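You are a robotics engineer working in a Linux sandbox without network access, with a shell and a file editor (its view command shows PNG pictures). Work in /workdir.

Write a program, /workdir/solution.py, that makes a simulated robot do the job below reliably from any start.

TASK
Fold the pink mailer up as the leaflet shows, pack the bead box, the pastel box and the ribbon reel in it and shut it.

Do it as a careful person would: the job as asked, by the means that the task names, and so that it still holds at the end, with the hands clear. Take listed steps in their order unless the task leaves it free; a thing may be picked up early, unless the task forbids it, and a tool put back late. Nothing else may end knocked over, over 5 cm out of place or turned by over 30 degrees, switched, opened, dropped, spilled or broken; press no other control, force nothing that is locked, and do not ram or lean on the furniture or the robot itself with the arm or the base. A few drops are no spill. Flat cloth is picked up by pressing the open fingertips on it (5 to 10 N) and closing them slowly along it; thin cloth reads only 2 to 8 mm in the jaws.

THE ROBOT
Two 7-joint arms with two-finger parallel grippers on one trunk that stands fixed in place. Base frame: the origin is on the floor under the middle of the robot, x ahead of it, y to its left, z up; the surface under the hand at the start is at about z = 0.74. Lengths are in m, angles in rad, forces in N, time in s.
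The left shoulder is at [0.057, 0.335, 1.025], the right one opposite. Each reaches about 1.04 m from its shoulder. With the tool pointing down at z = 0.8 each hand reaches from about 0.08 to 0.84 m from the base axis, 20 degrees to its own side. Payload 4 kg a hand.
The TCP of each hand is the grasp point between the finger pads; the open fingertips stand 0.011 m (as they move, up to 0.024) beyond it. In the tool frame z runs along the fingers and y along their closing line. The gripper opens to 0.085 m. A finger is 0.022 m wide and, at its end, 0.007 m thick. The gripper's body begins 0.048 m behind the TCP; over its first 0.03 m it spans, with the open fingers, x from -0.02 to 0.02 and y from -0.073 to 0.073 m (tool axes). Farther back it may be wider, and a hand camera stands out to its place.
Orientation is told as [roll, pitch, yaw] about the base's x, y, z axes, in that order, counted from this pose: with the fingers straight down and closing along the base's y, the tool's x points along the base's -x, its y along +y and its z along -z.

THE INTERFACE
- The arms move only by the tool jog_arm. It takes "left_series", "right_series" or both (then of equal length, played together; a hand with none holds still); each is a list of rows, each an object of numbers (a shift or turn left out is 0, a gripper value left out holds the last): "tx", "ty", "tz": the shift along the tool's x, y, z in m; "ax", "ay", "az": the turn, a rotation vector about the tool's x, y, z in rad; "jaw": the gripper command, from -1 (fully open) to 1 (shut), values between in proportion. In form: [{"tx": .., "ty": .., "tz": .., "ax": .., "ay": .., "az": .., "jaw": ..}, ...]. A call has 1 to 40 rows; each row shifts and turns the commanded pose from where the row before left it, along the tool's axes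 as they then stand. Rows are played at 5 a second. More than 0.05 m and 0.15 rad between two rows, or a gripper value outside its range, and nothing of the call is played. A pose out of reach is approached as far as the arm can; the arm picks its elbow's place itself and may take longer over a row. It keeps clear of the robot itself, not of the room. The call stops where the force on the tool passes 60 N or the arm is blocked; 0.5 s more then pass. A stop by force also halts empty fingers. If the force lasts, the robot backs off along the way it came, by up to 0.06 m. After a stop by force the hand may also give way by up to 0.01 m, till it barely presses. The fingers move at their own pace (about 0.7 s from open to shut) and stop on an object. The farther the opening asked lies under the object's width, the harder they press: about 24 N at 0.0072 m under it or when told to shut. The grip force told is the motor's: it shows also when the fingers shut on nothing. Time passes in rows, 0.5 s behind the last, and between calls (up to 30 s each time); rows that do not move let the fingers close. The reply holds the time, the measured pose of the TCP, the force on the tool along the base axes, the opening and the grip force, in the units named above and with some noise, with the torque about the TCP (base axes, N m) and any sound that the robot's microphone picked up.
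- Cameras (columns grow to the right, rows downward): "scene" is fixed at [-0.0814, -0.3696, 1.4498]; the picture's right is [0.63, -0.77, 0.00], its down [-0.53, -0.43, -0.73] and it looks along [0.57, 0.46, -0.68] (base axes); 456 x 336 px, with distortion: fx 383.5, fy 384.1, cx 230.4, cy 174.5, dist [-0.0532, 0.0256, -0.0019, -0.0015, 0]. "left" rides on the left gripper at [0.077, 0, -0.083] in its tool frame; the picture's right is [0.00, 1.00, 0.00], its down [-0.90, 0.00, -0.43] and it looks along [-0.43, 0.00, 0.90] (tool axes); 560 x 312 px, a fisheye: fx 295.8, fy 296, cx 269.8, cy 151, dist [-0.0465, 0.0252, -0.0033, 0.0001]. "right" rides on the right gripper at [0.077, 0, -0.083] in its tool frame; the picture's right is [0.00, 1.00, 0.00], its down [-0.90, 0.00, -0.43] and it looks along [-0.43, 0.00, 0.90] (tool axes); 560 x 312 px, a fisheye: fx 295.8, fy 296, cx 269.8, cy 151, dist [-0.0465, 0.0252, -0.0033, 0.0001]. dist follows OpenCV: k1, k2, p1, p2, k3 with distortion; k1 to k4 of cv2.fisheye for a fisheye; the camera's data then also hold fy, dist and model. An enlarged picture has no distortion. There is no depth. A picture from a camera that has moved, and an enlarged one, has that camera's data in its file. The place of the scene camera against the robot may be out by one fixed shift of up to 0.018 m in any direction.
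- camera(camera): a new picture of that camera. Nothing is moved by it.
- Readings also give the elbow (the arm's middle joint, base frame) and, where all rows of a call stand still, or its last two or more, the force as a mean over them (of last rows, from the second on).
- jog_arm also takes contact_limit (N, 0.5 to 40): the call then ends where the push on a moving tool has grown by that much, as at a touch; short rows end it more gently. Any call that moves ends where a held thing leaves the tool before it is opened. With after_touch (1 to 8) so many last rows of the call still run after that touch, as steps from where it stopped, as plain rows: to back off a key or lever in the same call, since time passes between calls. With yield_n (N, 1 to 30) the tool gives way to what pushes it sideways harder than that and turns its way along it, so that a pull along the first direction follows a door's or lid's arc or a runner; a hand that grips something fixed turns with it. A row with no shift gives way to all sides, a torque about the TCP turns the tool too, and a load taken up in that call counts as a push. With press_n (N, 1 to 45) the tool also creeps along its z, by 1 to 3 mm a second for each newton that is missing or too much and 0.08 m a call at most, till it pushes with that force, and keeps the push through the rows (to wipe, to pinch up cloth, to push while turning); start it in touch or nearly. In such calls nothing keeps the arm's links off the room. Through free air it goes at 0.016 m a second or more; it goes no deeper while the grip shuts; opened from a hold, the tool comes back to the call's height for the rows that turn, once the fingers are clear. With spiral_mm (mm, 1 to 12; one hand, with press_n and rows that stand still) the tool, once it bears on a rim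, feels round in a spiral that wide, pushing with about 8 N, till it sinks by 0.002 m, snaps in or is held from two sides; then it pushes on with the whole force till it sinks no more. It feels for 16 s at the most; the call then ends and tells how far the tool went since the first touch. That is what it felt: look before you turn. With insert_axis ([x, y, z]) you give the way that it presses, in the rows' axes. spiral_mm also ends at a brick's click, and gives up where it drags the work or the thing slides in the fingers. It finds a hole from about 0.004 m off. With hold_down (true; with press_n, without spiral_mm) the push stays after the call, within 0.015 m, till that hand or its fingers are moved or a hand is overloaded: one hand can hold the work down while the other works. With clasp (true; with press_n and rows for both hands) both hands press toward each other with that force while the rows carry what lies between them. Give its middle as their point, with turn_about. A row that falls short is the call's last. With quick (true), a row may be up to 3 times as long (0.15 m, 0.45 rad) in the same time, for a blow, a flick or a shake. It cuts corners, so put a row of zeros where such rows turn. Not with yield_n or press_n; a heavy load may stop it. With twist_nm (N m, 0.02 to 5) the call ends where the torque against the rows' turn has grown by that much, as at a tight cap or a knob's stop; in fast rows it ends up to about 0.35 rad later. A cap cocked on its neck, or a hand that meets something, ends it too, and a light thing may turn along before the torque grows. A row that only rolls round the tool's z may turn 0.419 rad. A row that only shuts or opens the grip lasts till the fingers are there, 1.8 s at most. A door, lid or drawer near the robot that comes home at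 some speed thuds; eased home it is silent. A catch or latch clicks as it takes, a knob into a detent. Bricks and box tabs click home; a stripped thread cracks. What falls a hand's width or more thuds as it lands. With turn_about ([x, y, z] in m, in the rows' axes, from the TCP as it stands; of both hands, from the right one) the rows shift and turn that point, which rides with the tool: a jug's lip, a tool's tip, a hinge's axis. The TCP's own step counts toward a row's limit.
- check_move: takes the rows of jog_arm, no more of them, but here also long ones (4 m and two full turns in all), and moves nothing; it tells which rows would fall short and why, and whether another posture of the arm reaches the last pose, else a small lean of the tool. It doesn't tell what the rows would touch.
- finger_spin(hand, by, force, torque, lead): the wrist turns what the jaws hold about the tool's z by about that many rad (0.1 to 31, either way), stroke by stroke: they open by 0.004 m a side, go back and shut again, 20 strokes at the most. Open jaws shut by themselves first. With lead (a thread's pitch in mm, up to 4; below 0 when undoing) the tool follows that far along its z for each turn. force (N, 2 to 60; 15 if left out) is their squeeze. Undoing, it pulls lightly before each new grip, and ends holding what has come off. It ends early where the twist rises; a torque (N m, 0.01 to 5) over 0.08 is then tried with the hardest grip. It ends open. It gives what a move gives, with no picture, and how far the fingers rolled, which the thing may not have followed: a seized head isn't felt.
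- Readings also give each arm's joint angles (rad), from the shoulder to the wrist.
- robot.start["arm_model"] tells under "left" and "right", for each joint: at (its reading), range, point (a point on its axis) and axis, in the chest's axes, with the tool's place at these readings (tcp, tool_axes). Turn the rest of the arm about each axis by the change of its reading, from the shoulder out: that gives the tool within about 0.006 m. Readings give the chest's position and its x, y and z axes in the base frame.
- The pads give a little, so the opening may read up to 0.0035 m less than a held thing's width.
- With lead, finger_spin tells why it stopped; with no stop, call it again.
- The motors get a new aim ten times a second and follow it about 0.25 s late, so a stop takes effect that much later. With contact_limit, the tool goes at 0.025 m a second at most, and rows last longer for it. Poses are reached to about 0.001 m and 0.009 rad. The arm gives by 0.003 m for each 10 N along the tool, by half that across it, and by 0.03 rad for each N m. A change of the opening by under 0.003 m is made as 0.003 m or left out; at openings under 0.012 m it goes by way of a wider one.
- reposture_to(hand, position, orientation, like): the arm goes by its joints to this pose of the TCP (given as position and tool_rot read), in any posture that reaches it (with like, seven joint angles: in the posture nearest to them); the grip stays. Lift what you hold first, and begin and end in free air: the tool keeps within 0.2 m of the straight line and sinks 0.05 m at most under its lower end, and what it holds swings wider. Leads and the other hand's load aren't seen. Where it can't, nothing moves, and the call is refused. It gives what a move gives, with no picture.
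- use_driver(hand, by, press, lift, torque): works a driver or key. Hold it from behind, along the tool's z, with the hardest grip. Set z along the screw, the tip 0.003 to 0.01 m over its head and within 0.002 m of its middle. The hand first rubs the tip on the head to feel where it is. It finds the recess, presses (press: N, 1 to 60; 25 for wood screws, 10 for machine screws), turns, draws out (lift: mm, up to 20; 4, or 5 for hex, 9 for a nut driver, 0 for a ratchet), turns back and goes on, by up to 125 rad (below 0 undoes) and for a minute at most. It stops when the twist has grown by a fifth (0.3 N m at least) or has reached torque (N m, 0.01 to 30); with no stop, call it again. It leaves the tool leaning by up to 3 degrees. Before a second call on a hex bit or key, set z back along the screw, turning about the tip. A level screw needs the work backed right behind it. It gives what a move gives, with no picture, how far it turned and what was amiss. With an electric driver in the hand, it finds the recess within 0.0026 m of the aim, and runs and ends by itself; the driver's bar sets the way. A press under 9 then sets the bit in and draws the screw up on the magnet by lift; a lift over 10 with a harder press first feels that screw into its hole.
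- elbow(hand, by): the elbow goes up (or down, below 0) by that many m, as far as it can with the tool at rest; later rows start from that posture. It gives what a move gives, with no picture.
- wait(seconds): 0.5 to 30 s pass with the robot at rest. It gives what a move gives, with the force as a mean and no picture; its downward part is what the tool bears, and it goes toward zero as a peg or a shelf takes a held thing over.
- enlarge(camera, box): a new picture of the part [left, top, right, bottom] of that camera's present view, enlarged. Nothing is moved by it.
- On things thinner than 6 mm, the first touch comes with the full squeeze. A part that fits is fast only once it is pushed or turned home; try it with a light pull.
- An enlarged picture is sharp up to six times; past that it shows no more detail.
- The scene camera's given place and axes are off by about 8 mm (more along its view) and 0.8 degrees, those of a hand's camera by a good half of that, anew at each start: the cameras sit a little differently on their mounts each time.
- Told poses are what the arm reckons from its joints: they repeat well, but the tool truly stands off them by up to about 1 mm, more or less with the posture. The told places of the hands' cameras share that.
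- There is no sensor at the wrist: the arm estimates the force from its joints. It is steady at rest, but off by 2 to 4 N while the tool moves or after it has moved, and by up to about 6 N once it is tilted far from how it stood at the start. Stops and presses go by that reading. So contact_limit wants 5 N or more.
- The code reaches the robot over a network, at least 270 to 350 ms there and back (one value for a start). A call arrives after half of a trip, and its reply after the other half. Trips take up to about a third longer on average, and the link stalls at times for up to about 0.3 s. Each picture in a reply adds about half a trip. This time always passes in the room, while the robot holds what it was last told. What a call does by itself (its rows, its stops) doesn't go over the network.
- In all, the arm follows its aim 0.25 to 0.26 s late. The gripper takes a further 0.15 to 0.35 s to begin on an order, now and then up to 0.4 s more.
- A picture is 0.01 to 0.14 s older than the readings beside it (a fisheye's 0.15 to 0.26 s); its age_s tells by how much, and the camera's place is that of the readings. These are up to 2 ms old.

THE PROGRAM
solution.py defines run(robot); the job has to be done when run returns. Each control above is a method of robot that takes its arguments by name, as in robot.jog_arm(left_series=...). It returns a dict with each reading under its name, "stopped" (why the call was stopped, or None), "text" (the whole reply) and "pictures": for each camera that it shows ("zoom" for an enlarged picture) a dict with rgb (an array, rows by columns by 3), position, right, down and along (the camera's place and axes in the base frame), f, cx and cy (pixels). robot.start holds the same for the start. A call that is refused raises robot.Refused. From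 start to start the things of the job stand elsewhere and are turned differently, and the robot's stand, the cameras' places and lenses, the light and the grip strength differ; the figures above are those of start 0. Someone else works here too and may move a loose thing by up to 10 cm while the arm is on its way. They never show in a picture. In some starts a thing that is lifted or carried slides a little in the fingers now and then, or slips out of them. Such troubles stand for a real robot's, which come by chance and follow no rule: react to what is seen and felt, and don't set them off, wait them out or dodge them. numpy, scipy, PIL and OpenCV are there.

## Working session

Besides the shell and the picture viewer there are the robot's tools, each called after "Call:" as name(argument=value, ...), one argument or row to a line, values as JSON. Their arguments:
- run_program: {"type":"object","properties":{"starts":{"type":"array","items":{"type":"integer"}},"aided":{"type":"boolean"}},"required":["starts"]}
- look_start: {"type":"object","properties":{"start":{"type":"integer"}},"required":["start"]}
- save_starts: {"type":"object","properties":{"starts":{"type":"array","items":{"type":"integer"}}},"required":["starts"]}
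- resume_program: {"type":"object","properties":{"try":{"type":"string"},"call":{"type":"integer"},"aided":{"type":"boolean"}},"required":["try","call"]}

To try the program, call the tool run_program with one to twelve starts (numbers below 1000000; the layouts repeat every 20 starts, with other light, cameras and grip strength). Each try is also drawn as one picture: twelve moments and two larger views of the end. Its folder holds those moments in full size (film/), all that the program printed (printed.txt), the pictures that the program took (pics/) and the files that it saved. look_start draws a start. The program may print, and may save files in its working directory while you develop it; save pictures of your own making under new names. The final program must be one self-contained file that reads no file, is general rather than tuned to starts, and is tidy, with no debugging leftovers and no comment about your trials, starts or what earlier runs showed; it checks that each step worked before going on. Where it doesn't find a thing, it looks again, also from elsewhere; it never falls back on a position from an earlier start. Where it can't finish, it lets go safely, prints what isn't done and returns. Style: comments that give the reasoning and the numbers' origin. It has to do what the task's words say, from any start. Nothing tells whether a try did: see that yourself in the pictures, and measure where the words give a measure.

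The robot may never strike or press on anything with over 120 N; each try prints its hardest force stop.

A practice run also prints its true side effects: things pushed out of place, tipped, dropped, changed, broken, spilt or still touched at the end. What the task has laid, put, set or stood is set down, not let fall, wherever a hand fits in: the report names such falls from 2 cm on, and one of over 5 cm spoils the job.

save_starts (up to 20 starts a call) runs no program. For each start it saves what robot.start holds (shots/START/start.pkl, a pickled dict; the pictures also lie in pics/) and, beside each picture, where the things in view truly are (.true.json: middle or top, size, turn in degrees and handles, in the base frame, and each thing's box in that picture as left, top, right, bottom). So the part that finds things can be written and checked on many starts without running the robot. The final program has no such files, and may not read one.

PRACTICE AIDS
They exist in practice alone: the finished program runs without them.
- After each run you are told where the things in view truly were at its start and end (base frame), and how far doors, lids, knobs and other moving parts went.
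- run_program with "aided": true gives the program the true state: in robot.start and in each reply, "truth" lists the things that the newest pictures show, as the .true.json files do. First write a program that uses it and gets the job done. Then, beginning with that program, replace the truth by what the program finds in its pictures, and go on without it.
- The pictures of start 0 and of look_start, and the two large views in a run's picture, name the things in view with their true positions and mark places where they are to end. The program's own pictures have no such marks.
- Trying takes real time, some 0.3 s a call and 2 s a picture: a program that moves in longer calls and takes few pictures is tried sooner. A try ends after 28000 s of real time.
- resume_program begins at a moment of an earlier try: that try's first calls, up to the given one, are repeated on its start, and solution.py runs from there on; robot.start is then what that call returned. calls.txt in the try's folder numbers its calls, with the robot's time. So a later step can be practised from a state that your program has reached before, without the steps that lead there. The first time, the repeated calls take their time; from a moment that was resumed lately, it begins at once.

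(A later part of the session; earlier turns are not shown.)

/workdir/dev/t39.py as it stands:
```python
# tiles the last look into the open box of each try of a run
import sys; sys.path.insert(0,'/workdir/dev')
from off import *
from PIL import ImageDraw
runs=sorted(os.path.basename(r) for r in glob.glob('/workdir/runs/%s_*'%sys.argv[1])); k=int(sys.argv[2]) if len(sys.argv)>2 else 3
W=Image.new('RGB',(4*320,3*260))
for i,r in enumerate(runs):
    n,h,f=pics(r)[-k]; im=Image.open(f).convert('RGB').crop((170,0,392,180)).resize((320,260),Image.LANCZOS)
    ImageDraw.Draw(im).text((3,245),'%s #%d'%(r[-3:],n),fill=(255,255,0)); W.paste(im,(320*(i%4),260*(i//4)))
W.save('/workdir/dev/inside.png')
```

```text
truly, at the end (base frame, m): pink mailer right wall top middle [0.472, -0.103, 0.804], turned to 92.1 degrees (shut 90.0, open 0.0); pink mailer left wall top middle [0.472, 0.078, 0.804], turned to 92.9 degrees (shut 90.0, open 0.0); pink mailer left outer wall middle [0.472, 0.081, 0.773], turned to 89.6 degrees (shut 90.0, open 0.0); pink mailer right outer wall middle [0.472, -0.106, 0.773], turned to 89.6 degrees (shut 90.0, open 0.0); pink mailer left front ear middle [0.439, 0.078, 0.772], turned to 89.5 degrees (shut 90.0, open 0.0); pink mailer right lid wing middle [0.473, -0.093, 0.779], turned to 93.8 degrees (shut 90.0, open 0.0); pink mailer left lid wing middle [0.473, 0.067, 0.779], turned to 95.6 degrees (shut 90.0, open 0.0); pink mailer right inner wall middle [0.472, -0.099, 0.773], turned to 87.2 degrees (shut 90.0, open 0.0); pink mailer left inner wall middle [0.472, 0.074, 0.773], turned to 86.5 degrees (shut 90.0, open 0.0); pink mailer lid middle [0.473, -0.012, 0.802], turned to 91.0 degrees (shut 90.0, open 0.0); pink mailer tuck flap middle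 [0.416, -0.012, 0.772], turned to 88.6 degrees (shut 90.0, open 0.0); pink mailer front wall middle [0.413, -0.012, 0.773], turned to 89.2 degrees (shut 90.0, open 0.0); pink mailer back wall middle [0.531, -0.012, 0.773], turned to 91.2 degrees (shut 90.0, open 0.0); teal t-shirt middle [0.484, 0.561, 0.763], its own corners (two of the hem, then the upper outer ends) [[0.403, 0.519, 0.742], [0.486, 0.481, 0.755], [0.56, 0.491, 0.751], [0.423, 0.65, 0.741]], the middle of its top edge [0.595, 0.558, 0.754], 24% lying open; mailer leaflet middle [0.831, -0.065, 0.873], turned -89.0 degrees; owl wing middle [0.538, -0.615, 0.745], turned -76.0 degrees
truly, parts that move: pink mailer left outer wall turns from 90 (shut) to 0 (open) degrees: -0 at the start, -0 to 90.4 on the way, 89.6 at the end; pink mailer left back ear turns from 90 (shut) to 0 (open) degrees: 0 at the start, -43.1 to 156.4 on the way, 89.5 at the end; pink mailer left wall top turns from 90 (shut) to 0 (open) degrees: 0 at the start, 0 to 99.4 on the way, 92.9 at the end; pink mailer left inner wall turns from 90 (shut) to 0 (open) degrees: 0 at the start, 0 to 110.1 on the way, 86.5 at the end; pink mailer right inner wall turns from 90 (shut) to 0 (open) degrees: 0 at the start, 0 to 109.6 on the way, 87.2 at the end; pink mailer right wall top turns from 90 (shut) to 0 (open) degrees: 0 at the start, 0 to 98.8 on the way, 92.1 at the end; pink mailer right back ear turns from 90 (shut) to 0 (open) degrees: 0 at the start, -43.1 to 158.3 on the way, 89.5 at the end; pink mailer right outer wall turns from 90 (shut) to 0 (open) degrees: -0 at the start, -0.1 to 90.4 on the way, 89.6 at the end
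Trouble with the right ears: the left hand has lost its hold.
The mailer is folded, packed and shut.

start 506: the program ran to its end; ended at 798 s after 370 calls; force stops 0; side effects: none; picture: runs/061_start506/film.png
truly, at the start (base frame, m): pink mailer middle [0.312, -0.087, 0.741], turned -97.0 degrees; bead box middle [0.577, -0.339, 0.749], turned -51.0 degrees; pink mailer inside top [0.316, -0.087, 0.743], turned -97.0 degrees; pastel box middle [0.614, 0.185, 0.748], turned 133.0 degrees; ribbon reel middle [0.435, -0.324, 0.749], turned -86.0 degrees; owl wing middle [0.488, -0.615, 0.745], turned -76.0 degrees; pink mailer right lid wing middle [0.477, -0.214, 0.741], turned to 0.0 degrees (shut 90.0, open 0.0); pink mailer right back ear middle [0.386, -0.213, 0.741], turned to 0.0 degrees (shut 90.0, open 0.0); owl beak middle [0.596, -0.631, 0.745], turned -55.0 degrees; pink mailer right inner wall middle [0.287, -0.279, 0.741], turned to 0.0 degrees (shut 90.0, open 0.0); pink mailer left lid wing middle [0.504, -0.005, 0.741], turned to 0.0 degrees (shut 90.0, open 0.0); pink mailer right wall top middle [0.292, -0.245, 0.741], turned to 0.0 degrees (shut 90.0, open 0.0); pink mailer left back ear middle [0.415, 0.017, 0.741], turned to 0.0 degrees (shut 90.0, open 0.0); pink mailer right outer wall middle [0.296, -0.211, 0.741], turned to -0.0 degrees (shut 90.0, open 0.0); mailer leaflet middle [0.776, -0.094, 0.873], turned -88.0 degrees; owl belly middle [0.448, -0.715, 0.745], turned -114.0 degrees
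truly, at the end (base frame, m): pink mailer left wall top middle [0.466, 0.089, 0.804], turned to 92.7 degrees (shut 90.0, open 0.0); pink mailer right wall top middle [0.47, -0.091, 0.804], turned to 92.4 degrees (shut 90.0, open 0.0); pink mailer left outer wall middle [0.466, 0.093, 0.773], turned to 89.6 degrees (shut 90.0, open 0.0); pink mailer right outer wall middle [0.47, -0.094, 0.773], turned to 89.6 degrees (shut 90.0, open 0.0); pink mailer left front ear middle [0.433, 0.088, 0.772], turned to 89.5 degrees (shut 90.0, open 0.0); pink mailer left inner wall middle [0.466, 0.085, 0.773], turned to 86.6 degrees (shut 90.0, open 0.0); pink mailer left lid wing middle [0.467, 0.079, 0.779], turned to 95.5 degrees (shut 90.0, open 0.0); pink mailer right inner wall middle [0.47, -0.087, 0.773], turned to 87.0 degrees (shut 90.0, open 0.0); pink mailer right lid wing middle [0.47, -0.081, 0.779], turned to 95.0 degrees (shut 90.0, open 0.0); pink mailer lid middle [0.468, -0.001, 0.802], turned to 91.1 degrees (shut 90.0, open 0.0); pink mailer front wall middle [0.408, -0.002, 0.773], turned to 89.2 degrees (shut 90.0, open 0.0); pink mailer tuck flap middle [0.412, -0.002, 0.772], turned to 88.4 degrees (shut 90.0, open 0.0); pink mailer back wall middle [0.526, 0.0, 0.773], turned to 91.2 degrees (shut 90.0, open 0.0); mailer leaflet middle [0.776, -0.094, 0.873], turned -88.0 degrees; teal t-shirt middle [0.434, 0.561, 0.763], its own corners (two of the hem, then the upper outer ends) [[0.353, 0.519, 0.742], [0.436, 0.481, 0.755], [0.51, 0.491, 0.751], [0.373, 0.65, 0.741]], the middle of its top edge [0.545, 0.558, 0.754], 24% lying open; owl wing middle [0.488, -0.615, 0.745], turned -76.0 degrees
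truly, parts that move: pink mailer right lid wing turns from 90 (shut) to 0 (open) degrees: 0 at the start, 0 to 161.3 on the way, 95 at the end; pink mailer right back ear turns from 90 (shut) to 0 (open) degrees: 0 at the start, -52 to 156.8 on the way, 89.5 at the end; pink mailer right inner wall turns from 90 (shut) to 0 (open) degrees: 0 at the start, 0 to 109.8 on the way, 87 at the end; pink mailer left lid wing turns from 90 (shut) to 0 (open) degrees: 0 at the start, 0 to 162.4 on the way, 95.5 at the end; pink mailer right wall top turns from 90 (shut) to 0 (open) degrees: 0 at the start, 0 to 98.9 on the way, 92.4 at the end; pink mailer left back ear turns from 90 (shut) to 0 (open) degrees: 0 at the start, -52 to 158.9 on the way, 89.5 at the end; pink mailer right outer wall turns from 90 (shut) to 0 (open) degrees: -0 at the start, -0.1 to 90.4 on the way, 89.6 at the end; pink mailer left inner wall turns from 90 (shut) to 0 (open) degrees: 0 at the start, 0 to 110.1 on the way, 86.6 at the end
The mailer is folded, packed and shut.

start 507: the program ran to its end; ended at 785 s after 382 calls; force stops 0; side effects: none; picture: runs/061_start507/film.png
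truly, at the start (base frame, m): pink mailer middle [0.489, 0.045, 0.741], turned -100.0 degrees; bead box middle [0.467, -0.297, 0.749], turned 166.0 degrees; pink mailer inside top [0.493, 0.044, 0.743], turned -100.0 degrees; pastel box middle [0.671, 0.197, 0.748], turned -154.0 degrees; ribbon reel middle [0.592, -0.24, 0.749], turned 47.0 degrees; pink mailer left outer wall middle [0.51, 0.168, 0.741], turned to -0.0 degrees (shut 90.0, open 0.0); pink mailer left wall top middle [0.516, 0.202, 0.741], turned to 0.0 degrees (shut 90.0, open 0.0); pink mailer left back ear middle [0.596, 0.144, 0.741], turned to 0.0 degrees (shut 90.0, open 0.0); pink mailer left inner wall middle [0.522, 0.236, 0.741], turned to 0.0 degrees (shut 90.0, open 0.0); pink mailer left front ear middle [0.421, 0.174, 0.741], turned to -0.0 degrees (shut 90.0, open 0.0); pink mailer back wall middle [0.578, 0.03, 0.741], turned to -0.0 degrees (shut 90.0, open 0.0); pink mailer front wall middle [0.4, 0.06, 0.741], turned to 0.0 degrees (shut 90.0, open 0.0); pink mailer left lid wing middle [0.684, 0.118, 0.741], turned to 0.0 degrees (shut 90.0, open 0.0); pink mailer right inner wall middle [0.456, -0.147, 0.741], turned to 0.0 degrees (shut 90.0, open 0.0); pink mailer right wall top middle [0.462, -0.113, 0.741], turned to 0.0 degrees (shut 90.0, open 0.0); pink mailer lid middle [0.666, 0.015, 0.741], turned to -0.0 degrees (shut 90.0, open 0.0)
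truly, at the end (base frame, m): pink mailer right wall top middle [0.478, -0.076, 0.804], turned to 92.2 degrees (shut 90.0, open 0.0); pink mailer left wall top middle [0.484, 0.104, 0.804], turned to 92.8 degrees (shut 90.0, open 0.0); pink mailer right outer wall middle [0.478, -0.08, 0.773], turned to 89.6 degrees (shut 90.0, open 0.0); pink mailer left front ear middle [0.451, 0.105, 0.772], turned to 89.5 degrees (shut 90.0, open 0.0); pink mailer left outer wall middle [0.484, 0.107, 0.773], turned to 89.6 degrees (shut 90.0, open 0.0); pink mailer right inner wall middle [0.478, -0.072, 0.773], turned to 87.2 degrees (shut 90.0, open 0.0); pink mailer right lid wing middle [0.479, -0.066, 0.779], turned to 96.0 degrees (shut 90.0, open 0.0); pink mailer left inner wall middle [0.484, 0.1, 0.773], turned to 86.5 degrees (shut 90.0, open 0.0); pink mailer lid middle [0.481, 0.014, 0.802], turned to 91.0 degrees (shut 90.0, open 0.0); pink mailer front wall middle [0.422, 0.016, 0.773], turned to 89.2 degrees (shut 90.0, open 0.0); pink mailer tuck flap middle [0.425, 0.016, 0.772], turned to 88.6 degrees (shut 90.0, open 0.0); pink mailer back wall middle [0.539, 0.012, 0.773], turned to 91.2 degrees (shut 90.0, open 0.0); owl wing middle [0.638, -0.515, 0.745], turned -76.0 degrees
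truly, parts that move: pink mailer left outer wall turns from 90 (shut) to 0 (open) degrees: -0 at the start, -0 to 90.4 on the way, 89.6 at the end; pink mailer left wall top turns from 90 (shut) to 0 (open) degrees: 0 at the start, 0 to 99.7 on the way, 92.8 at the end; pink mailer left back ear turns from 90 (shut) to 0 (open) degrees: 0 at the start, -39.4 to 157.7 on the way, 89.5 at the end; pink mailer left inner wall turns from 90 (shut) to 0 (open) degrees: 0 at the start, 0 to 110.2 on the way, 86.5 at the end; pink mailer left front ear turns from 90 (shut) to 0 (open) degrees: -0 at the start, -6.4 to 163.7 on the way, 89.5 at the end; pink mailer back wall turns from 90 (shut) to 0 (open) degrees: -0 at the start, -0 to 151.3 on the way, 91.2 at the end; pink mailer front wall turns from 90 (shut) to 0 (open) degrees: 0 at the start, 0 to 137.9 on the way, 89.2 at the end; pink mailer left lid wing turns from 90 (shut) to 0 (open) degrees: 0 at the start, 0 to 160.9 on the way, 94.6 at the end
The mailer is folded, packed and shut.

start 508: the program ran to its end; ended at 843 s after 387 calls; force stops 0; side effects: none; picture: runs/061_start508/film.png
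truly, at the start (base frame, m): pink mailer middle [0.481, -0.072, 0.741], turned -60.0 degrees; bead box middle [0.507, -0.364, 0.749], turned 115.0 degrees; pink mailer inside top [0.484, -0.07, 0.743], turned -60.0 degrees; pastel box middle [0.692, 0.231, 0.748], turned -44.0 degrees; ribbon reel middle [0.629, -0.36, 0.749], turned -29.0 degrees; pink mailer right front ear middle [0.461, -0.217, 0.741], turned to -0.0 degrees (shut 90.0, open 0.0); pink mailer left wall top middle [0.401, 0.067, 0.741], turned to 0.0 degrees (shut 90.0, open 0.0); pink mailer left outer wall middle [0.419, 0.036, 0.741], turned to -0.0 degrees (shut 90.0, open 0.0); pink mailer left inner wall middle [0.384, 0.096, 0.741], turned to 0.0 degrees (shut 90.0, open 0.0); pink mailer left front ear middle [0.346, -0.016, 0.741], turned to -0.0 degrees (shut 90.0, open 0.0); pink mailer right wall top middle [0.56, -0.211, 0.741], turned to 0.0 degrees (shut 90.0, open 0.0); pink mailer right inner wall middle [0.577, -0.241, 0.741], turned to 0.0 degrees (shut 90.0, open 0.0); pink mailer right outer wall middle [0.543, -0.181, 0.741], turned to -0.0 degrees (shut 90.0, open 0.0); pink mailer left back ear middle [0.501, 0.073, 0.741], turned to 0.0 degrees (shut 90.0, open 0.0); pink mailer front wall middle [0.403, -0.117, 0.741], turned to 0.0 degrees (shut 90.0, open 0.0); pink mailer right back ear middle [0.616, -0.129, 0.741], turned to 0.0 degrees (shut 90.0, open 0.0)
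truly, at the end (base frame, m): pink mailer left wall top middle [0.468, 0.085, 0.804], turned to 92.4 degrees (shut 90.0, open 0.0); pink mailer right wall top middle [0.466, -0.096, 0.804], turned to 92.3 degrees (shut 90.0, open 0.0); pink mailer left outer wall middle [0.468, 0.088, 0.773], turned to 89.6 degrees (shut 90.0, open 0.0); pink mailer right outer wall middle [0.466, -0.099, 0.773], turned to 89.6 degrees (shut 90.0, open 0.0); pink mailer left front ear middle [0.435, 0.085, 0.772], turned to 89.5 degrees (shut 90.0, open 0.0); pink mailer left inner wall middle [0.468, 0.081, 0.773], turned to 86.9 degrees (shut 90.0, open 0.0); pink mailer right lid wing middle [0.466, -0.086, 0.779], turned to 94.7 degrees (shut 90.0, open 0.0); pink mailer right inner wall middle [0.466, -0.092, 0.773], turned to 87.0 degrees (shut 90.0, open 0.0); pink mailer left lid wing middle [0.469, 0.074, 0.779], turned to 96.0 degrees (shut 90.0, open 0.0); pink mailer lid middle [0.467, -0.006, 0.802], turned to 91.2 degrees (shut 90.0, open 0.0); pink mailer front wall middle [0.408, -0.005, 0.773], turned to 89.3 degrees (shut 90.0, open 0.0); pink mailer tuck flap middle [0.411, -0.005, 0.772], turned to 88.3 degrees (shut 90.0, open 0.0); pink mailer back wall middle [0.525, -0.006, 0.773], turned to 91.1 degrees (shut 90.0, open 0.0); teal t-shirt middle [0.534, 0.561, 0.763], its own corners (two of the hem, then the upper outer ends) [[0.453, 0.519, 0.742], [0.536, 0.481, 0.755], [0.61, 0.491, 0.751], [0.473, 0.65, 0.741]], the middle of its top edge [0.645, 0.558, 0.754], 24% lying open; mailer leaflet middle [0.878, -0.172, 0.873], turned -91.0 degrees
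truly, parts that move: pink mailer right front ear turns from 90 (shut) to 0 (open) degrees: -0 at the start, -2.8 to 163.4 on the way, 89.5 at the end; pink mailer left wall top turns from 90 (shut) to 0 (open) degrees: 0 at the start, -0.3 to 98.8 on the way, 92.4 at the end; pink mailer left outer wall turns from 90 (shut) to 0 (open) degrees: -0 at the start, -0 to 90.5 on the way, 89.6 at the end; pink mailer left inner wall turns from 90 (shut) to 0 (open) degrees: 0 at the start, -0.2 to 110 on the way, 86.9 at the end; pink mailer left front ear turns from 90 (shut) to 0 (open) degrees: -0 at the start, -2.8 to 164.7 on the way, 89.5 at the end; pink mailer right wall top turns from 90 (shut) to 0 (open) degrees: 0 at the start, 0 to 98.9 on the way, 92.3 at the end; pink mailer right inner wall turns from 90 (shut) to 0 (open) degrees: 0 at the start, 0 to 109.9 on the way, 87 at the end; pink mailer right outer wall turns from 90 (shut) to 0 (open) degrees: -0 at the start, -0.1 to 90.4 on the way, 89.6 at the end
Trouble with the back wall: the right hand has lost its hold.
The mailer is folded, packed and shut.

start 509: the program ran to its end; ended at 900 s after 399 calls; force stops 0; side effects: none; picture: runs/061_start509/film.png
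truly, at the start (base frame, m): pink mailer middle [0.453, 0.08, 0.741], turned 27.0 degrees; bead box middle [0.272, -0.222, 0.749], turned 44.0 degrees; pink mailer inside top [0.451, 0.083, 0.743], turned 27.0 degrees; pastel box middle [0.59, 0.286, 0.748], turned 124.0 degrees; ribbon reel middle [0.504, -0.208, 0.749], turned -17.0 degrees; pink mailer front wall middle [0.494, -0.001, 0.741], turned to 0.0 degrees (shut 90.0, open 0.0); pink mailer left front ear middle [0.39, -0.053, 0.741], turned to -0.0 degrees (shut 90.0, open 0.0); pink mailer right back ear middle [0.515, 0.212, 0.741], turned to 0.0 degrees (shut 90.0, open 0.0); pink mailer right lid wing middle [0.464, 0.288, 0.741], turned to 0.0 degrees (shut 90.0, open 0.0); pink mailer right front ear middle [0.597, 0.053, 0.741], turned to -0.0 degrees (shut 90.0, open 0.0); pink mailer back wall middle [0.411, 0.16, 0.741], turned to -0.0 degrees (shut 90.0, open 0.0); pink mailer lid middle [0.371, 0.239, 0.741], turned to -0.0 degrees (shut 90.0, open 0.0); mailer leaflet middle [0.775, 0.017, 0.873], turned -88.0 degrees; pink mailer right outer wall middle [0.564, 0.137, 0.741], turned to -0.0 degrees (shut 90.0, open 0.0); pink mailer left outer wall middle [0.341, 0.023, 0.741], turned to -0.0 degrees (shut 90.0, open 0.0); pink mailer right wall top middle [0.595, 0.152, 0.741], turned to 0.0 degrees (shut 90.0, open 0.0)
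truly, at the end (base frame, m): pink mailer left wall top middle [0.471, 0.095, 0.804], turned to 91.0 degrees (shut 90.0, open 0.0); pink mailer right wall top middle [0.466, -0.086, 0.804], turned to 92.4 degrees (shut 90.0, open 0.0); pink mailer left outer wall middle [0.471, 0.098, 0.773], turned to 89.6 degrees (shut 90.0, open 0.0); pink mailer left front ear middle [0.438, 0.095, 0.772], turned to 89.5 degrees (shut 90.0, open 0.0); pink mailer right outer wall middle [0.466, -0.089, 0.773], turned to 89.6 degrees (shut 90.0, open 0.0); pink mailer left inner wall middle [0.471, 0.091, 0.773], turned to 88.3 degrees (shut 90.0, open 0.0); pink mailer right lid wing middle [0.467, -0.076, 0.779], turned to 94.6 degrees (shut 90.0, open 0.0); pink mailer right inner wall middle [0.467, -0.082, 0.773], turned to 87.0 degrees (shut 90.0, open 0.0); pink mailer lid middle [0.469, 0.004, 0.802], turned to 91.2 degrees (shut 90.0, open 0.0); pink mailer front wall middle [0.409, 0.006, 0.773], turned to 89.2 degrees (shut 90.0, open 0.0); pink mailer tuck flap middle [0.412, 0.006, 0.772], turned to 88.4 degrees (shut 90.0, open 0.0); pink mailer back wall middle [0.527, 0.003, 0.773], turned to 91.1 degrees (shut 90.0, open 0.0); owl wing middle [0.488, -0.515, 0.745], turned -76.0 degrees; owl beak middle [0.596, -0.531, 0.745], turned -55.0 degrees; mailer leaflet middle [0.775, 0.017, 0.873], turned -88.0 degrees; owl belly middle [0.448, -0.615, 0.745], turned -114.0 degrees
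truly, parts that move: pink mailer front wall turns from 90 (shut) to 0 (open) degrees: 0 at the start, 0 to 139.5 on the way, 89.2 at the end; pink mailer left front ear turns from 90 (shut) to 0 (open) degrees: -0 at the start, -9.7 to 163.8 on the way, 89.5 at the end; pink mailer right back ear turns from 90 (shut) to 0 (open) degrees: 0 at the start, -50.2 to 158.4 on the way, 89.5 at the end; pink mailer right lid wing turns from 90 (shut) to 0 (open) degrees: 0 at the start, 0 to 160.4 on the way, 94.6 at the end; pink mailer right front ear turns from 90 (shut) to 0 (open) degrees: -0 at the start, -9.7 to 164.1 on the way, 89.5 at the end; pink mailer back wall turns from 90 (shut) to 0 (open) degrees: -0 at the start, -0 to 154 on the way, 91.1 at the end; pink mailer lid turns from 90 (shut) to 0 (open) degrees: -0 at the start, -3.7 to 91.2 on the way, 91.2 at the end; pink mailer right outer wall turns from 90 (shut) to 0 (open) degrees: -0 at the start, -0.1 to 90.4 on the way, 89.6 at the end
Trouble with packing the ribbon reel: the right hand has lost its hold.
The mailer is folded, packed and shut.

start 510: the program ran to its end; ended at 931 s after 420 calls; force stops 1, the hardest at 60 N; side effects: none; picture: runs/061_start510/film.png
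truly, at the start (base frame, m): pink mailer middle [0.412, 0.012, 0.741], turned -141.0 degrees; bead box middle [0.519, -0.35, 0.749], turned -100.0 degrees; pink mailer inside top [0.415, 0.008, 0.743], turned -141.0 degrees; pastel box middle [0.454, 0.259, 0.748], turned 110.0 degrees; ribbon reel middle [0.342, -0.234, 0.749], turned -81.0 degrees; pink mailer right lid wing middle [0.444, -0.195, 0.741], turned to 0.0 degrees (shut 90.0, open 0.0); pink mailer left front ear middle [0.446, 0.154, 0.741], turned to -0.0 degrees (shut 90.0, open 0.0); pink mailer left outer wall middle [0.509, 0.09, 0.741], turned to -0.0 degrees (shut 90.0, open 0.0); pink mailer tuck flap middle [0.579, -0.194, 0.741], turned to -0.0 degrees (shut 90.0, open 0.0); pink mailer front wall middle [0.355, 0.081, 0.741], turned to 0.0 degrees (shut 90.0, open 0.0); pink mailer left wall top middle [0.536, 0.112, 0.741], turned to 0.0 degrees (shut 90.0, open 0.0); pink mailer lid middle [0.525, -0.128, 0.741], turned to -0.0 degrees (shut 90.0, open 0.0); pink mailer left inner wall middle [0.563, 0.134, 0.741], turned to 0.0 degrees (shut 90.0, open 0.0); pink mailer right back ear middle [0.378, -0.131, 0.741], turned to 0.0 degrees (shut 90.0, open 0.0); pink mailer left back ear middle [0.559, 0.016, 0.741], turned to 0.0 degrees (shut 90.0, open 0.0); pink mailer back wall middle [0.469, -0.059, 0.741], turned to -0.0 degrees (shut 90.0, open 0.0)
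truly, at the end (base frame, m): pink mailer middle [0.462, 0.027, 0.741], turned -92.0 degrees; pink mailer right wall top middle [0.46, -0.063, 0.804], turned to 92.7 degrees (shut 90.0, open 0.0); pink mailer left wall top middle [0.465, 0.117, 0.804], turned to 92.7 degrees (shut 90.0, open 0.0); pink mailer right outer wall middle [0.46, -0.066, 0.773], turned to 89.6 degrees (shut 90.0, open 0.0); pink mailer left outer wall middle [0.465, 0.121, 0.773], turned to 89.6 degrees (shut 90.0, open 0.0); pink mailer left front ear middle [0.432, 0.118, 0.772], turned to 89.5 degrees (shut 90.0, open 0.0); pink mailer right inner wall middle [0.46, -0.059, 0.773], turned to 86.7 degrees (shut 90.0, open 0.0); pink mailer right lid wing middle [0.461, -0.052, 0.779], turned to 96.9 degrees (shut 90.0, open 0.0); pink mailer left inner wall middle [0.465, 0.113, 0.773], turned to 86.6 degrees (shut 90.0, open 0.0); pink mailer lid middle [0.463, 0.027, 0.802], turned to 91.2 degrees (shut 90.0, open 0.0); pink mailer front wall middle [0.403, 0.029, 0.773], turned to 89.2 degrees (shut 90.0, open 0.0); pink mailer tuck flap middle [0.406, 0.029, 0.772], turned to 88.4 degrees (shut 90.0, open 0.0); pink mailer back wall middle [0.521, 0.025, 0.773], turned to 91.1 degrees (shut 90.0, open 0.0); mailer leaflet middle [0.761, 0.013, 0.873], turned -86.0 degrees; teal t-shirt middle [0.434, 0.611, 0.763], its own corners (two of the hem, then the upper outer ends) [[0.353, 0.569, 0.742], [0.436, 0.531, 0.755], [0.51, 0.541, 0.751], [0.373, 0.7, 0.741]], the middle of its top edge [0.545, 0.608, 0.754], 24% lying open; owl wing middle [0.488, -0.565, 0.745], turned -76.0 degrees
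truly, parts that move: pink mailer right lid wing turns from 90 (shut) to 0 (open) degrees: 0 at the start, 0 to 164.5 on the way, 96.9 at the end; pink mailer left front ear turns from 90 (shut) to 0 (open) degrees: -0 at the start, -7.2 to 165 on the way, 89.5 at the end; pink mailer left outer wall turns from 90 (shut) to 0 (open) degrees: -0 at the start, -0 to 90.4 on the way, 89.6 at the end; pink mailer tuck flap turns from 90 (shut) to 0 (open) degrees: -0 at the start, -0.8 to 108 on the way, 88.4 at the end; pink mailer front wall turns from 90 (shut) to 0 (open) degrees: 0 at the start, 0 to 138.3 on the way, 89.2 at the end; pink mailer left wall top turns from 90 (shut) to 0 (open) degrees: 0 at the start, -0.1 to 99.5 on the way, 92.7 at the end; pink mailer lid turns from 90 (shut) to 0 (open) degrees: -0 at the start, -3.8 to 91.2 on the way, 91.2 at the end; pink mailer left inner wall turns from 90 (shut) to 0 (open) degrees: 0 at the start, 0 to 109.8 on the way, 86.6 at the end
Trouble with the front wall: a move was stopped: stopped in row 11 (right hand): the force on the tool passed its limit at 60 N (the readings are from after the stop); the commanded pose is now the measured one.
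Trouble with the front wall: the front wall's edge slips off the finger.
The mailer is folded, packed and shut.

start 511: the program ran to its end; ended at 788 s after 361 calls; force stops 0; side effects: none; picture: runs/061_start511/film.png
truly, at the start (base frame, m): pink mailer middle [0.406, 0.041, 0.741], turned -82.0 degrees; bead box middle [0.427, -0.313, 0.749], turned 42.0 degrees; pink mailer inside top [0.41, 0.042, 0.743], turned -82.0 degrees; pastel box middle [0.556, 0.335, 0.748], turned -3.0 degrees; ribbon reel middle [0.59, -0.267, 0.749], turned 51.0 degrees; pink mailer left back ear middle [0.479, 0.168, 0.741], turned to 0.0 degrees (shut 90.0, open 0.0); pink mailer left lid wing middle [0.57, 0.169, 0.741], turned to 0.0 degrees (shut 90.0, open 0.0); pink mailer left wall top middle [0.384, 0.199, 0.741], turned to 0.0 degrees (shut 90.0, open 0.0); pink mailer left inner wall middle [0.38, 0.233, 0.741], turned to 0.0 degrees (shut 90.0, open 0.0); pink mailer left outer wall middle [0.389, 0.165, 0.741], turned to -0.0 degrees (shut 90.0, open 0.0); pink mailer back wall middle [0.495, 0.053, 0.741], turned to -0.0 degrees (shut 90.0, open 0.0); pink mailer lid middle [0.583, 0.065, 0.741], turned to -0.0 degrees (shut 90.0, open 0.0); pink mailer left front ear middle [0.302, 0.144, 0.741], turned to -0.0 degrees (shut 90.0, open 0.0); pink mailer right inner wall middle [0.431, -0.151, 0.741], turned to 0.0 degrees (shut 90.0, open 0.0); pink mailer tuck flap middle [0.668, 0.076, 0.741], turned to -0.0 degrees (shut 90.0, open 0.0); pink mailer right wall top middle [0.427, -0.117, 0.741], turned to 0.0 degrees (shut 90.0, open 0.0)
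truly, at the end (base frame, m): pink mailer right wall top middle [0.463, -0.086, 0.804], turned to 92.2 degrees (shut 90.0, open 0.0); pink mailer left wall top middle [0.463, 0.095, 0.804], turned to 92.5 degrees (shut 90.0, open 0.0); pink mailer right outer wall middle [0.463, -0.089, 0.773], turned to 89.6 degrees (shut 90.0, open 0.0); pink mailer left outer wall middle [0.463, 0.098, 0.773], turned to 89.6 degrees (shut 90.0, open 0.0); pink mailer left front ear middle [0.43, 0.095, 0.772], turned to 89.5 degrees (shut 90.0, open 0.0); pink mailer right lid wing middle [0.463, -0.075, 0.78], turned to 96.5 degrees (shut 90.0, open 0.0); pink mailer right inner wall middle [0.463, -0.082, 0.773], turned to 87.1 degrees (shut 90.0, open 0.0); pink mailer left inner wall middle [0.463, 0.091, 0.773], turned to 86.9 degrees (shut 90.0, open 0.0); pink mailer lid middle [0.463, 0.005, 0.803], turned to 90.6 degrees (shut 90.0, open 0.0); pink mailer tuck flap middle [0.406, 0.005, 0.773], turned to 89.0 degrees (shut 90.0, open 0.0); pink mailer front wall middle [0.403, 0.005, 0.773], turned to 89.3 degrees (shut 90.0, open 0.0); pink mailer back wall middle [0.521, 0.005, 0.773], turned to 91.0 degrees (shut 90.0, open 0.0); owl wing middle [0.538, -0.515, 0.745], turned -76.0 degrees; owl beak middle [0.646, -0.531, 0.745], turned -55.0 degrees; mailer leaflet middle [0.824, -0.039, 0.873], turned -93.0 degrees; owl belly middle [0.498, -0.615, 0.745], turned -114.0 degrees
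truly, parts that move: pink mailer left back ear turns from 90 (shut) to 0 (open) degrees: 0 at the start, -47.7 to 155.7 on the way, 89.5 at the end; pink mailer left lid wing turns from 90 (shut) to 0 (open) degrees: 0 at the start, 0 to 157.6 on the way, 92.9 at the end; pink mailer left wall top turns from 90 (shut) to 0 (open) degrees: 0 at the start, 0 to 99.7 on the way, 92.5 at the end; pink mailer left inner wall turns from 90 (shut) to 0 (open) degrees: 0 at the start, 0 to 110 on the way, 86.9 at the end; pink mailer left outer wall turns from 90 (shut) to 0 (open) degrees: -0 at the start, -0 to 90.4 on the way, 89.6 at the end; pink mailer back wall turns from 90 (shut) to 0 (open) degrees: -0 at the start, -0 to 153.3 on the way, 91 at the end; pink mailer lid turns from 90 (shut) to 0 (open) degrees: -0 at the start, -3.8 to 90.6 on the way, 90.6 at the end; pink mailer left front ear turns from 90 (shut) to 0 (open) degrees: -0 at the start, -4.9 to 165.3 on the way, 89.5 at the end
Trouble with packing the ribbon reel: the ribbon reel is not square between the fingers.
The mailer is folded, packed and shut.
```

```bash
cd /workdir; python3 dev/t39.py 061 3; cat runs/061_start510/printed.txt; sed -n 1,90p runs/061_start510/calls.txt | cut -c1-200
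```

```text
Trouble with the front wall: a move was stopped: stopped in row 11 (right hand): the force on the tool passed its limit at 60 N (the readings are from after the stop); the commanded pose is now the measured one.
Trouble with the front wall: the front wall's edge slips off the finger.
The mailer is folded, packed and shut.
1 1.9 s reposture_to
2 4.5 s reposture_to
3 6.4 s jog_arm
4 6.8 s camera
5 7.2 s camera
6 10.8 s jog_arm
7 11.1 s camera
8 11.5 s camera
9 15.1 s jog_arm
10 15.5 s camera
11 16.0 s camera
12 21.6 s jog_arm
13 26.2 s jog_arm
14 26.5 s camera
15 30.6 s jog_arm
16 33.4 s jog_arm
17 33.8 s camera
18 36.0 s jog_arm
19 38.0 s jog_arm
20 40.2 s jog_arm
21 41.2 s jog_arm
22 42.3 s jog_arm
23 44.1 s jog_arm
24 45.9 s jog_arm
25 47.5 s jog_arm
26 48.5 s jog_arm
27 50.4 s jog_arm
28 53.4 s jog_arm
29 56.3 s jog_arm
30 56.6 s camera
31 60.4 s jog_arm
32 62.8 s jog_arm
33 65.2 s jog_arm
34 67.4 s jog_arm
35 76.3 s jog_arm
36 81.2 s jog_arm
37 83.1 s jog_arm
38 85.5 s jog_arm
39 85.9 s camera
40 91.8 s jog_arm
41 93.8 s jog_arm
42 95.2 s jog_arm
43 97.0 s jog_arm
44 98.6 s jog_arm
45 99.6 s jog_arm
46 102.8 s jog_arm
47 105.8 s jog_arm
48 108.9 s jog_arm
49 114.7 s jog_arm
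50 115.8 s jog_arm
51 118.2 s jog_arm
52 118.5 s camera
53 125.8 s jog_arm
54 127.8 s jog_arm
55 129.2 s jog_arm
56 131.0 s jog_arm
57 132.6 s jog_arm
58 133.6 s jog_arm
59 136.7 s jog_arm
60 138.1 s jog_arm
61 139.7 s jog_arm
62 140.7 s jog_arm
63 143.8 s jog_arm
64 145.2 s jog_arm
65 146.8 s jog_arm
66 148.0 s jog_arm
67 151.1 s jog_arm
68 152.5 s jog_arm
69 154.0 s jog_arm
70 155.4 s jog_arm
71 158.4 s jog_arm
72 159.8 s jog_arm
73 161.4 s jog_arm
74 162.6 s jog_arm
75 165.7 s jog_arm
76 167.1 s jog_arm
77 170.2 s jog_arm
78 173.2 s jog_arm
79 179.1 s jog_arm
80 180.2 s jog_arm
81 182.4 s jog_arm
82 182.8 s camera
83 187.7 s jog_arm
84 190.1 s jog_arm
85 192.6 s jog_arm
86 194.8 s jog_arm
87 199.7 s jog_arm
88 201.7 s jog_arm
89 204.1 s jog_arm
90 204.5 s camera
```

View /workdir/dev/inside.png

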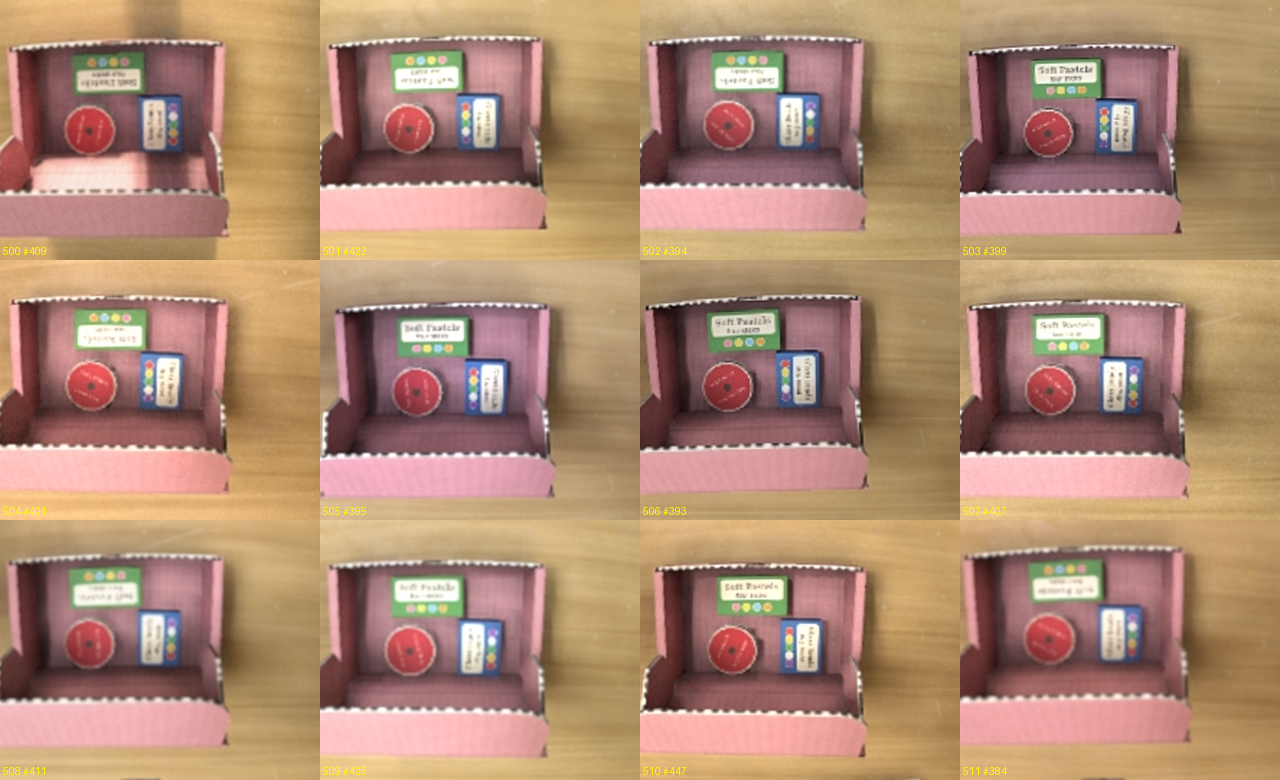

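View /workdir/runs/061_start510/film.png

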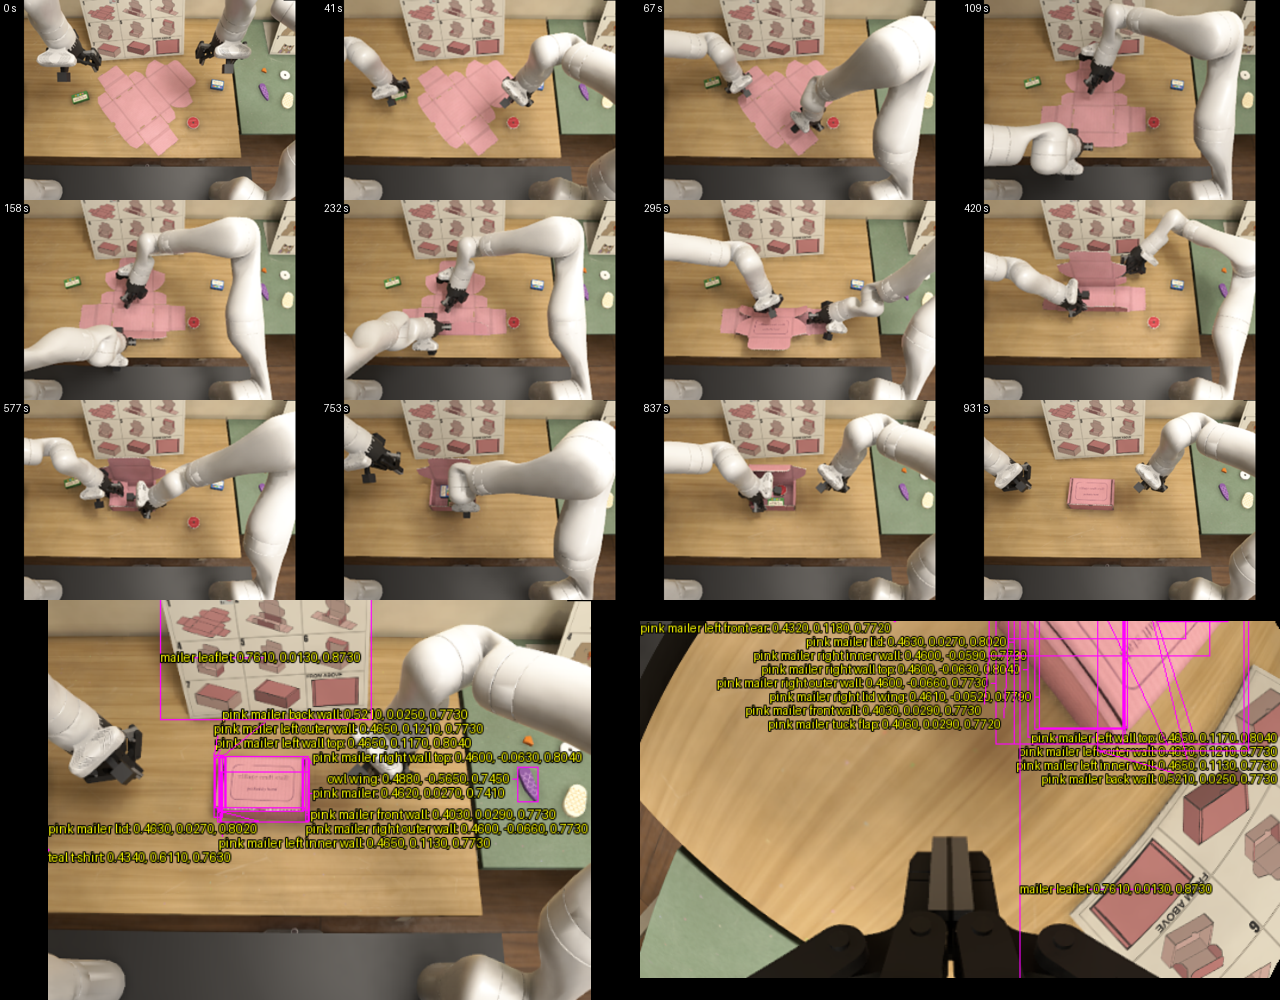

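```bash
cd /workdir; sed -n 1,215p src/c_fold.py
```

```text
# ---------------------------------------------------------------------------------------------
# The moves
#
# Poses are in the mailer's frame and written for its left side: "own" is the hand of the side
# being worked on, "other" the opposite one. Places follow from the panels' geometry. Leans are
# such that the gripper's body, 146 mm wide from 60 mm behind the fingertips, clears the table,
# the standing card and the second hand. Under load a hand gives by about 0.45 mm a newton.
# ---------------------------------------------------------------------------------------------

# Out of the way beside the mailer.
REST = pose(-30, 215, 170, 45, (0, 10))
# With the whole mailer in the camera's view, and room for the second hand to work in it.
WATCH = pose(-10, -150, 260, 0, (0, -20))
# Above and before the front wall, from where it is reached without passing the lid.
BEFORE = pose(-90, -25, 250)
# Holding the front wall beside its thumb notch: leaning away from the hand at work, or so
# upright that the gripper's body stays between the lid's bent wings.
PINCH = pose(-WALL_X, -30, 42, -90, (0, -25))
SLIM_PINCH = pose(-WALL_X, -25, 42, -90, (0, -8))
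# Once the lid leans farther than this, its tuck flap hangs in the way of that pinch.
LID_OVER_HANDLE = 17
# Over the top of the far side wall, from outside the lid's sweep.
STEADY = with_point((0, -7, 0), (-33, -88, RIM + 8), 0, (0, -38))


def cage_corner(yaw):
    """Signs of the blank's inside corner that lies farthest to the left at this turn.

    A fingertip in the corner between an ear and a side flap stands at (71, 151).
    """
    return max(((sx, sy) for sx in (1, -1) for sy in (1, -1)), key=lambda c: (yawed(yaw) @ (71 * c[0], 151 * c[1], 0))[1])


def over_front_wall(p):
    """The way out from astride the front wall: over the rim, and then forward from under the tuck flap."""
    return [shifted(p, z=40), shifted(p, x=-20, z=44), shifted(p, x=-45, z=90)]


def lid_face(name, along, opening, tuck=0, y=0):
    """A point on the outside of lid or tuck flap, measured from the crease between them."""
    return outer_face(name, TUCK_X + along, y, {"back": 90, "lid": 90 - opening, "tuck": tuck})


class Folding:
    """The hands' work on the mailer. Each move notes in box.folds what it expects to have done."""

    def __init__(self, robot):
        self.arms = Arms(robot)
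        self.box = None
        self.side = 1
        self.clicks = {h: 0 for h in HANDS}
        self.pressed = False

    def hand(self, role):
        own = "left" if self.side == 1 else "right"
        return own if role == "own" else OTHER[own]

    def bent(self, least, *names):
        return all(self.box.folds[name] > least for name in names)

    def ways(self, roles):
        return {self.hand(r): [self.box.base(p, self.side) for p in way] for r, way in roles.items()}

    def aim(self, role):
        return self.box.local(self.arms.aim[self.hand(role)], self.side)

    def at(self, role):
        return self.box.local(self.arms.at[self.hand(role)], self.side)

    def go(self, step=40, **roles):
        """A move that ends in free air."""
        self.arms.travel(self.ways(roles), step)

    def work(self, step=20, **roles):
        """A move that ends against the card."""
        stopped = self.arms.play(self.ways(roles), step)
        if stopped:
            raise Trouble("a move was stopped: " + stopped)

    def touch(self, role, depth=25):
        """Lowers a hand till it touches; returns its height there."""
        if not self.arms.feel(self.hand(role), self.box.base(shifted(self.aim(role), z=-depth), self.side)):
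            raise Trouble("nothing was felt under the hand")
        return self.at(role)[2]

    def hold(self, role, newtons):
        """Holds down what is under a hand's fingertips."""
        self.touch(role)
        self.arms.press(self.hand(role), newtons)

    def let_go(self, role, rise=30):
        self.go(**{role: [shifted(self.aim(role), z=rise)]})

    def slide_blank(self, stops):
        """Slides the flat blank through a list of (x, y, yaw).

        The card's friction is the same on the pads as on the table, so pressing on it would not
        drag it. Instead a fingertip stands on the table in each of two opposite inside corners,
        where the side flap's edge (x = 60) meets the ear's end (y = 144), 0.6 mm off the card.
        """
        box = self.box
        middle = (box.yaw + stops[-1][2]) / 2
        sx, sy = cage_corner(middle)
        grips = {}
        for role, s in (("own", 1), ("other", -1)):
            quarter = round((30 * s - middle) / 90)
            half = (7, 11) if quarter % 2 else (11, 7)  # of the fingertips, along the mailer's x and y
            grips[role] = lambda out, z, s=s, q=quarter, h=half: pose(
                s * sx * (60 + h[0] + out), s * sy * (144 + h[1] + out), z, 90 * q)
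        self.go(**{r: [g(12, 120), g(12, 24)] for r, g in grips.items()})
        height = {r: self.touch(r, 36) - 0.5 for r in grips}
        if max(height.values()) > 1.5:
            raise Trouble("a finger came down on something")
        self.work(step=3, **{r: [g(12, height[r]), g(0.6, height[r])] for r, g in grips.items()})
        way = [Mailer(*stop, box.table) for stop in stops]
        self.arms.play({self.hand(r): [m.base(g(0.6, height[r])) for m in way] for r, g in grips.items()}, step=5)
        box.x, box.y, box.yaw = stops[-1]
        self.go(**{r: [g(4, height[r] + 1), g(4, 30), g(4, 150)] for r, g in grips.items()})

    def front_wall(self):
        """Raises the front wall of the flat blank.

        No finger gets under flat card. So the other hand holds the floor down, and a fingertip
        pushes against the wall's free edge and takes it up by friction: the fresh crease wants
        15 N for that, or about 8 mm of bite. From 40 degrees the wall springs back to some 12,
        and a second, equal stroke meets no edge but goes under the wall like a wedge.
        """
        y, width = 30, LID_X - WALL_X

        def edge(x, z, tilt=0):
            return with_point((-11, 0, 0), (x, y, z), 0, (-tilt, 0))

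        def lift(bite, step):
            reach = width - bite
            return [edge(-WALL_X - reach * cos(a), table + reach * sin(a), 0.3 * a) for a in range(0, 41, step)]

        def push(a):
            point, normal = outer_face("front", -WALL_X - 45, y, {"front": a})
            return touching(point, normal, 0, ramp(a, (50, 110, 170), ((-12, 5), (-14, 15), (-18, 15))))

        def braced():
            """The push against the wall's edge."""
            return (idle - self.arms.force[self.hand("own")]) @ yawed(self.box.yaw)[:, 0]

        holder = pose(42, y, CARD + 14, -130, (25.3, -21.2))
        above = pose(60, -100, 150, -90)
        self.go(own=[edge(-LID_X - 20, 150), edge(-LID_X - 7, 40), edge(-LID_X - 7, 9)],
                other=[above, shifted(holder, z=60), holder])
        idle = self.arms.force[self.hand("own")]
        self.hold("other", 28)
        held, place = self.at("other"), copy.copy(self.box)
        table = self.touch("own")
        if table > 2 or held[2] < table + 2:
            raise Trouble("the blank is not where it was seen")
        creased = self.bent(8, "front")
        for attempt in range(5):
            bite = 8
            self.work(step=4, own=[edge(-LID_X + bite, table - 0.5)])
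            if not creased:
                bite += np.clip(0.8 * (15 + attempt - braced()), -2, 5)
                self.work(step=4, own=[edge(-LID_X + bite, table - 0.5)])
                self.note("bite %.1f braced %.1f" % (bite, braced()))
                # A finger that meets no edge has gone under a wall that an earlier stroke has creased.
                creased = attempt > 0 and braced() < 6
            self.work(step=8, own=lift(bite, 8 if creased else 4))
            self.note("lift braced %.1f" % braced())
            if creased and braced() < 9:
                break
            # A finger that is still braced at the end of the stroke has not slipped off the edge.
            creased = creased or braced() > 7
            # The blank gives way with the hand that holds it.
            self.box.x, self.box.y, _ = place.point((self.at("other") - held)[:3])
            self.go(own=[edge(-LID_X - 12, 35, 6), edge(-LID_X - 12, 12), edge(-LID_X - 7, table + 0.3)])
        else:
            raise Trouble("the front wall's edge slips off the finger")
        # Past 141 degrees the ears would jam on the side flaps. The set grows with a time constant of 4 s.
        self.work(own=[push(a) for a in (55, 75, 95, 115, 130, 141)])
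        self.arms.wait(9)
        self.go(own=[push(a) for a in (120, 100, 80, 65)] + [shifted(push(65), x=-5, z=90)])
        self.go(other=[shifted(self.aim("other"), z=60), above])
        self.box.folds["front"] = 81

    def pinch_front(self, grip=None, **also):
        """The other hand takes the front wall and sets it upright; returns its pose. It is the mailer's handle."""
        if grip is None:
            grip = SLIM_PINCH if self.bent(20, self.hand("other") + " wing") else PINCH
        near = shifted(grip, x=-RIM / 2 * cos(self.box.folds["front"]))
        opened = shifted(near, gap=40)
        self.go(other=[BEFORE] + over_front_wall(opened)[::-1], **also)
        self.go(other=[opened])
        self.work(other=[near] * 3 + [grip])
        # The card reads 2 to 3 mm between the pads.
        self.arms.holding[self.hand("other")] = 1.2
        self.arms.check_grips()
        return grip

    def carry(self, x, y):
        """Slides the mailer to another place by its front wall."""
        grip = self.pinch_front()
        self.box.x, self.box.y, self.box.yaw = x, y, 0
        self.work(other=[grip])
        self.unpinch()

    def unpinch(self):
        self.arms.holding.pop(self.hand("other"), None)
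        opened = shifted(self.aim("other"), x=-4, gap=40)
        way = over_front_wall(opened)
        self.go(other=[shifted(opened, x=4)] * 3 + [opened, way[0]] + way)

    def back_wall(self):
        """Raises back wall, lid and tuck flap as one plate.

        The blank is lifted by its front wall and rolled, a level finger goes under the tuck flap,
```

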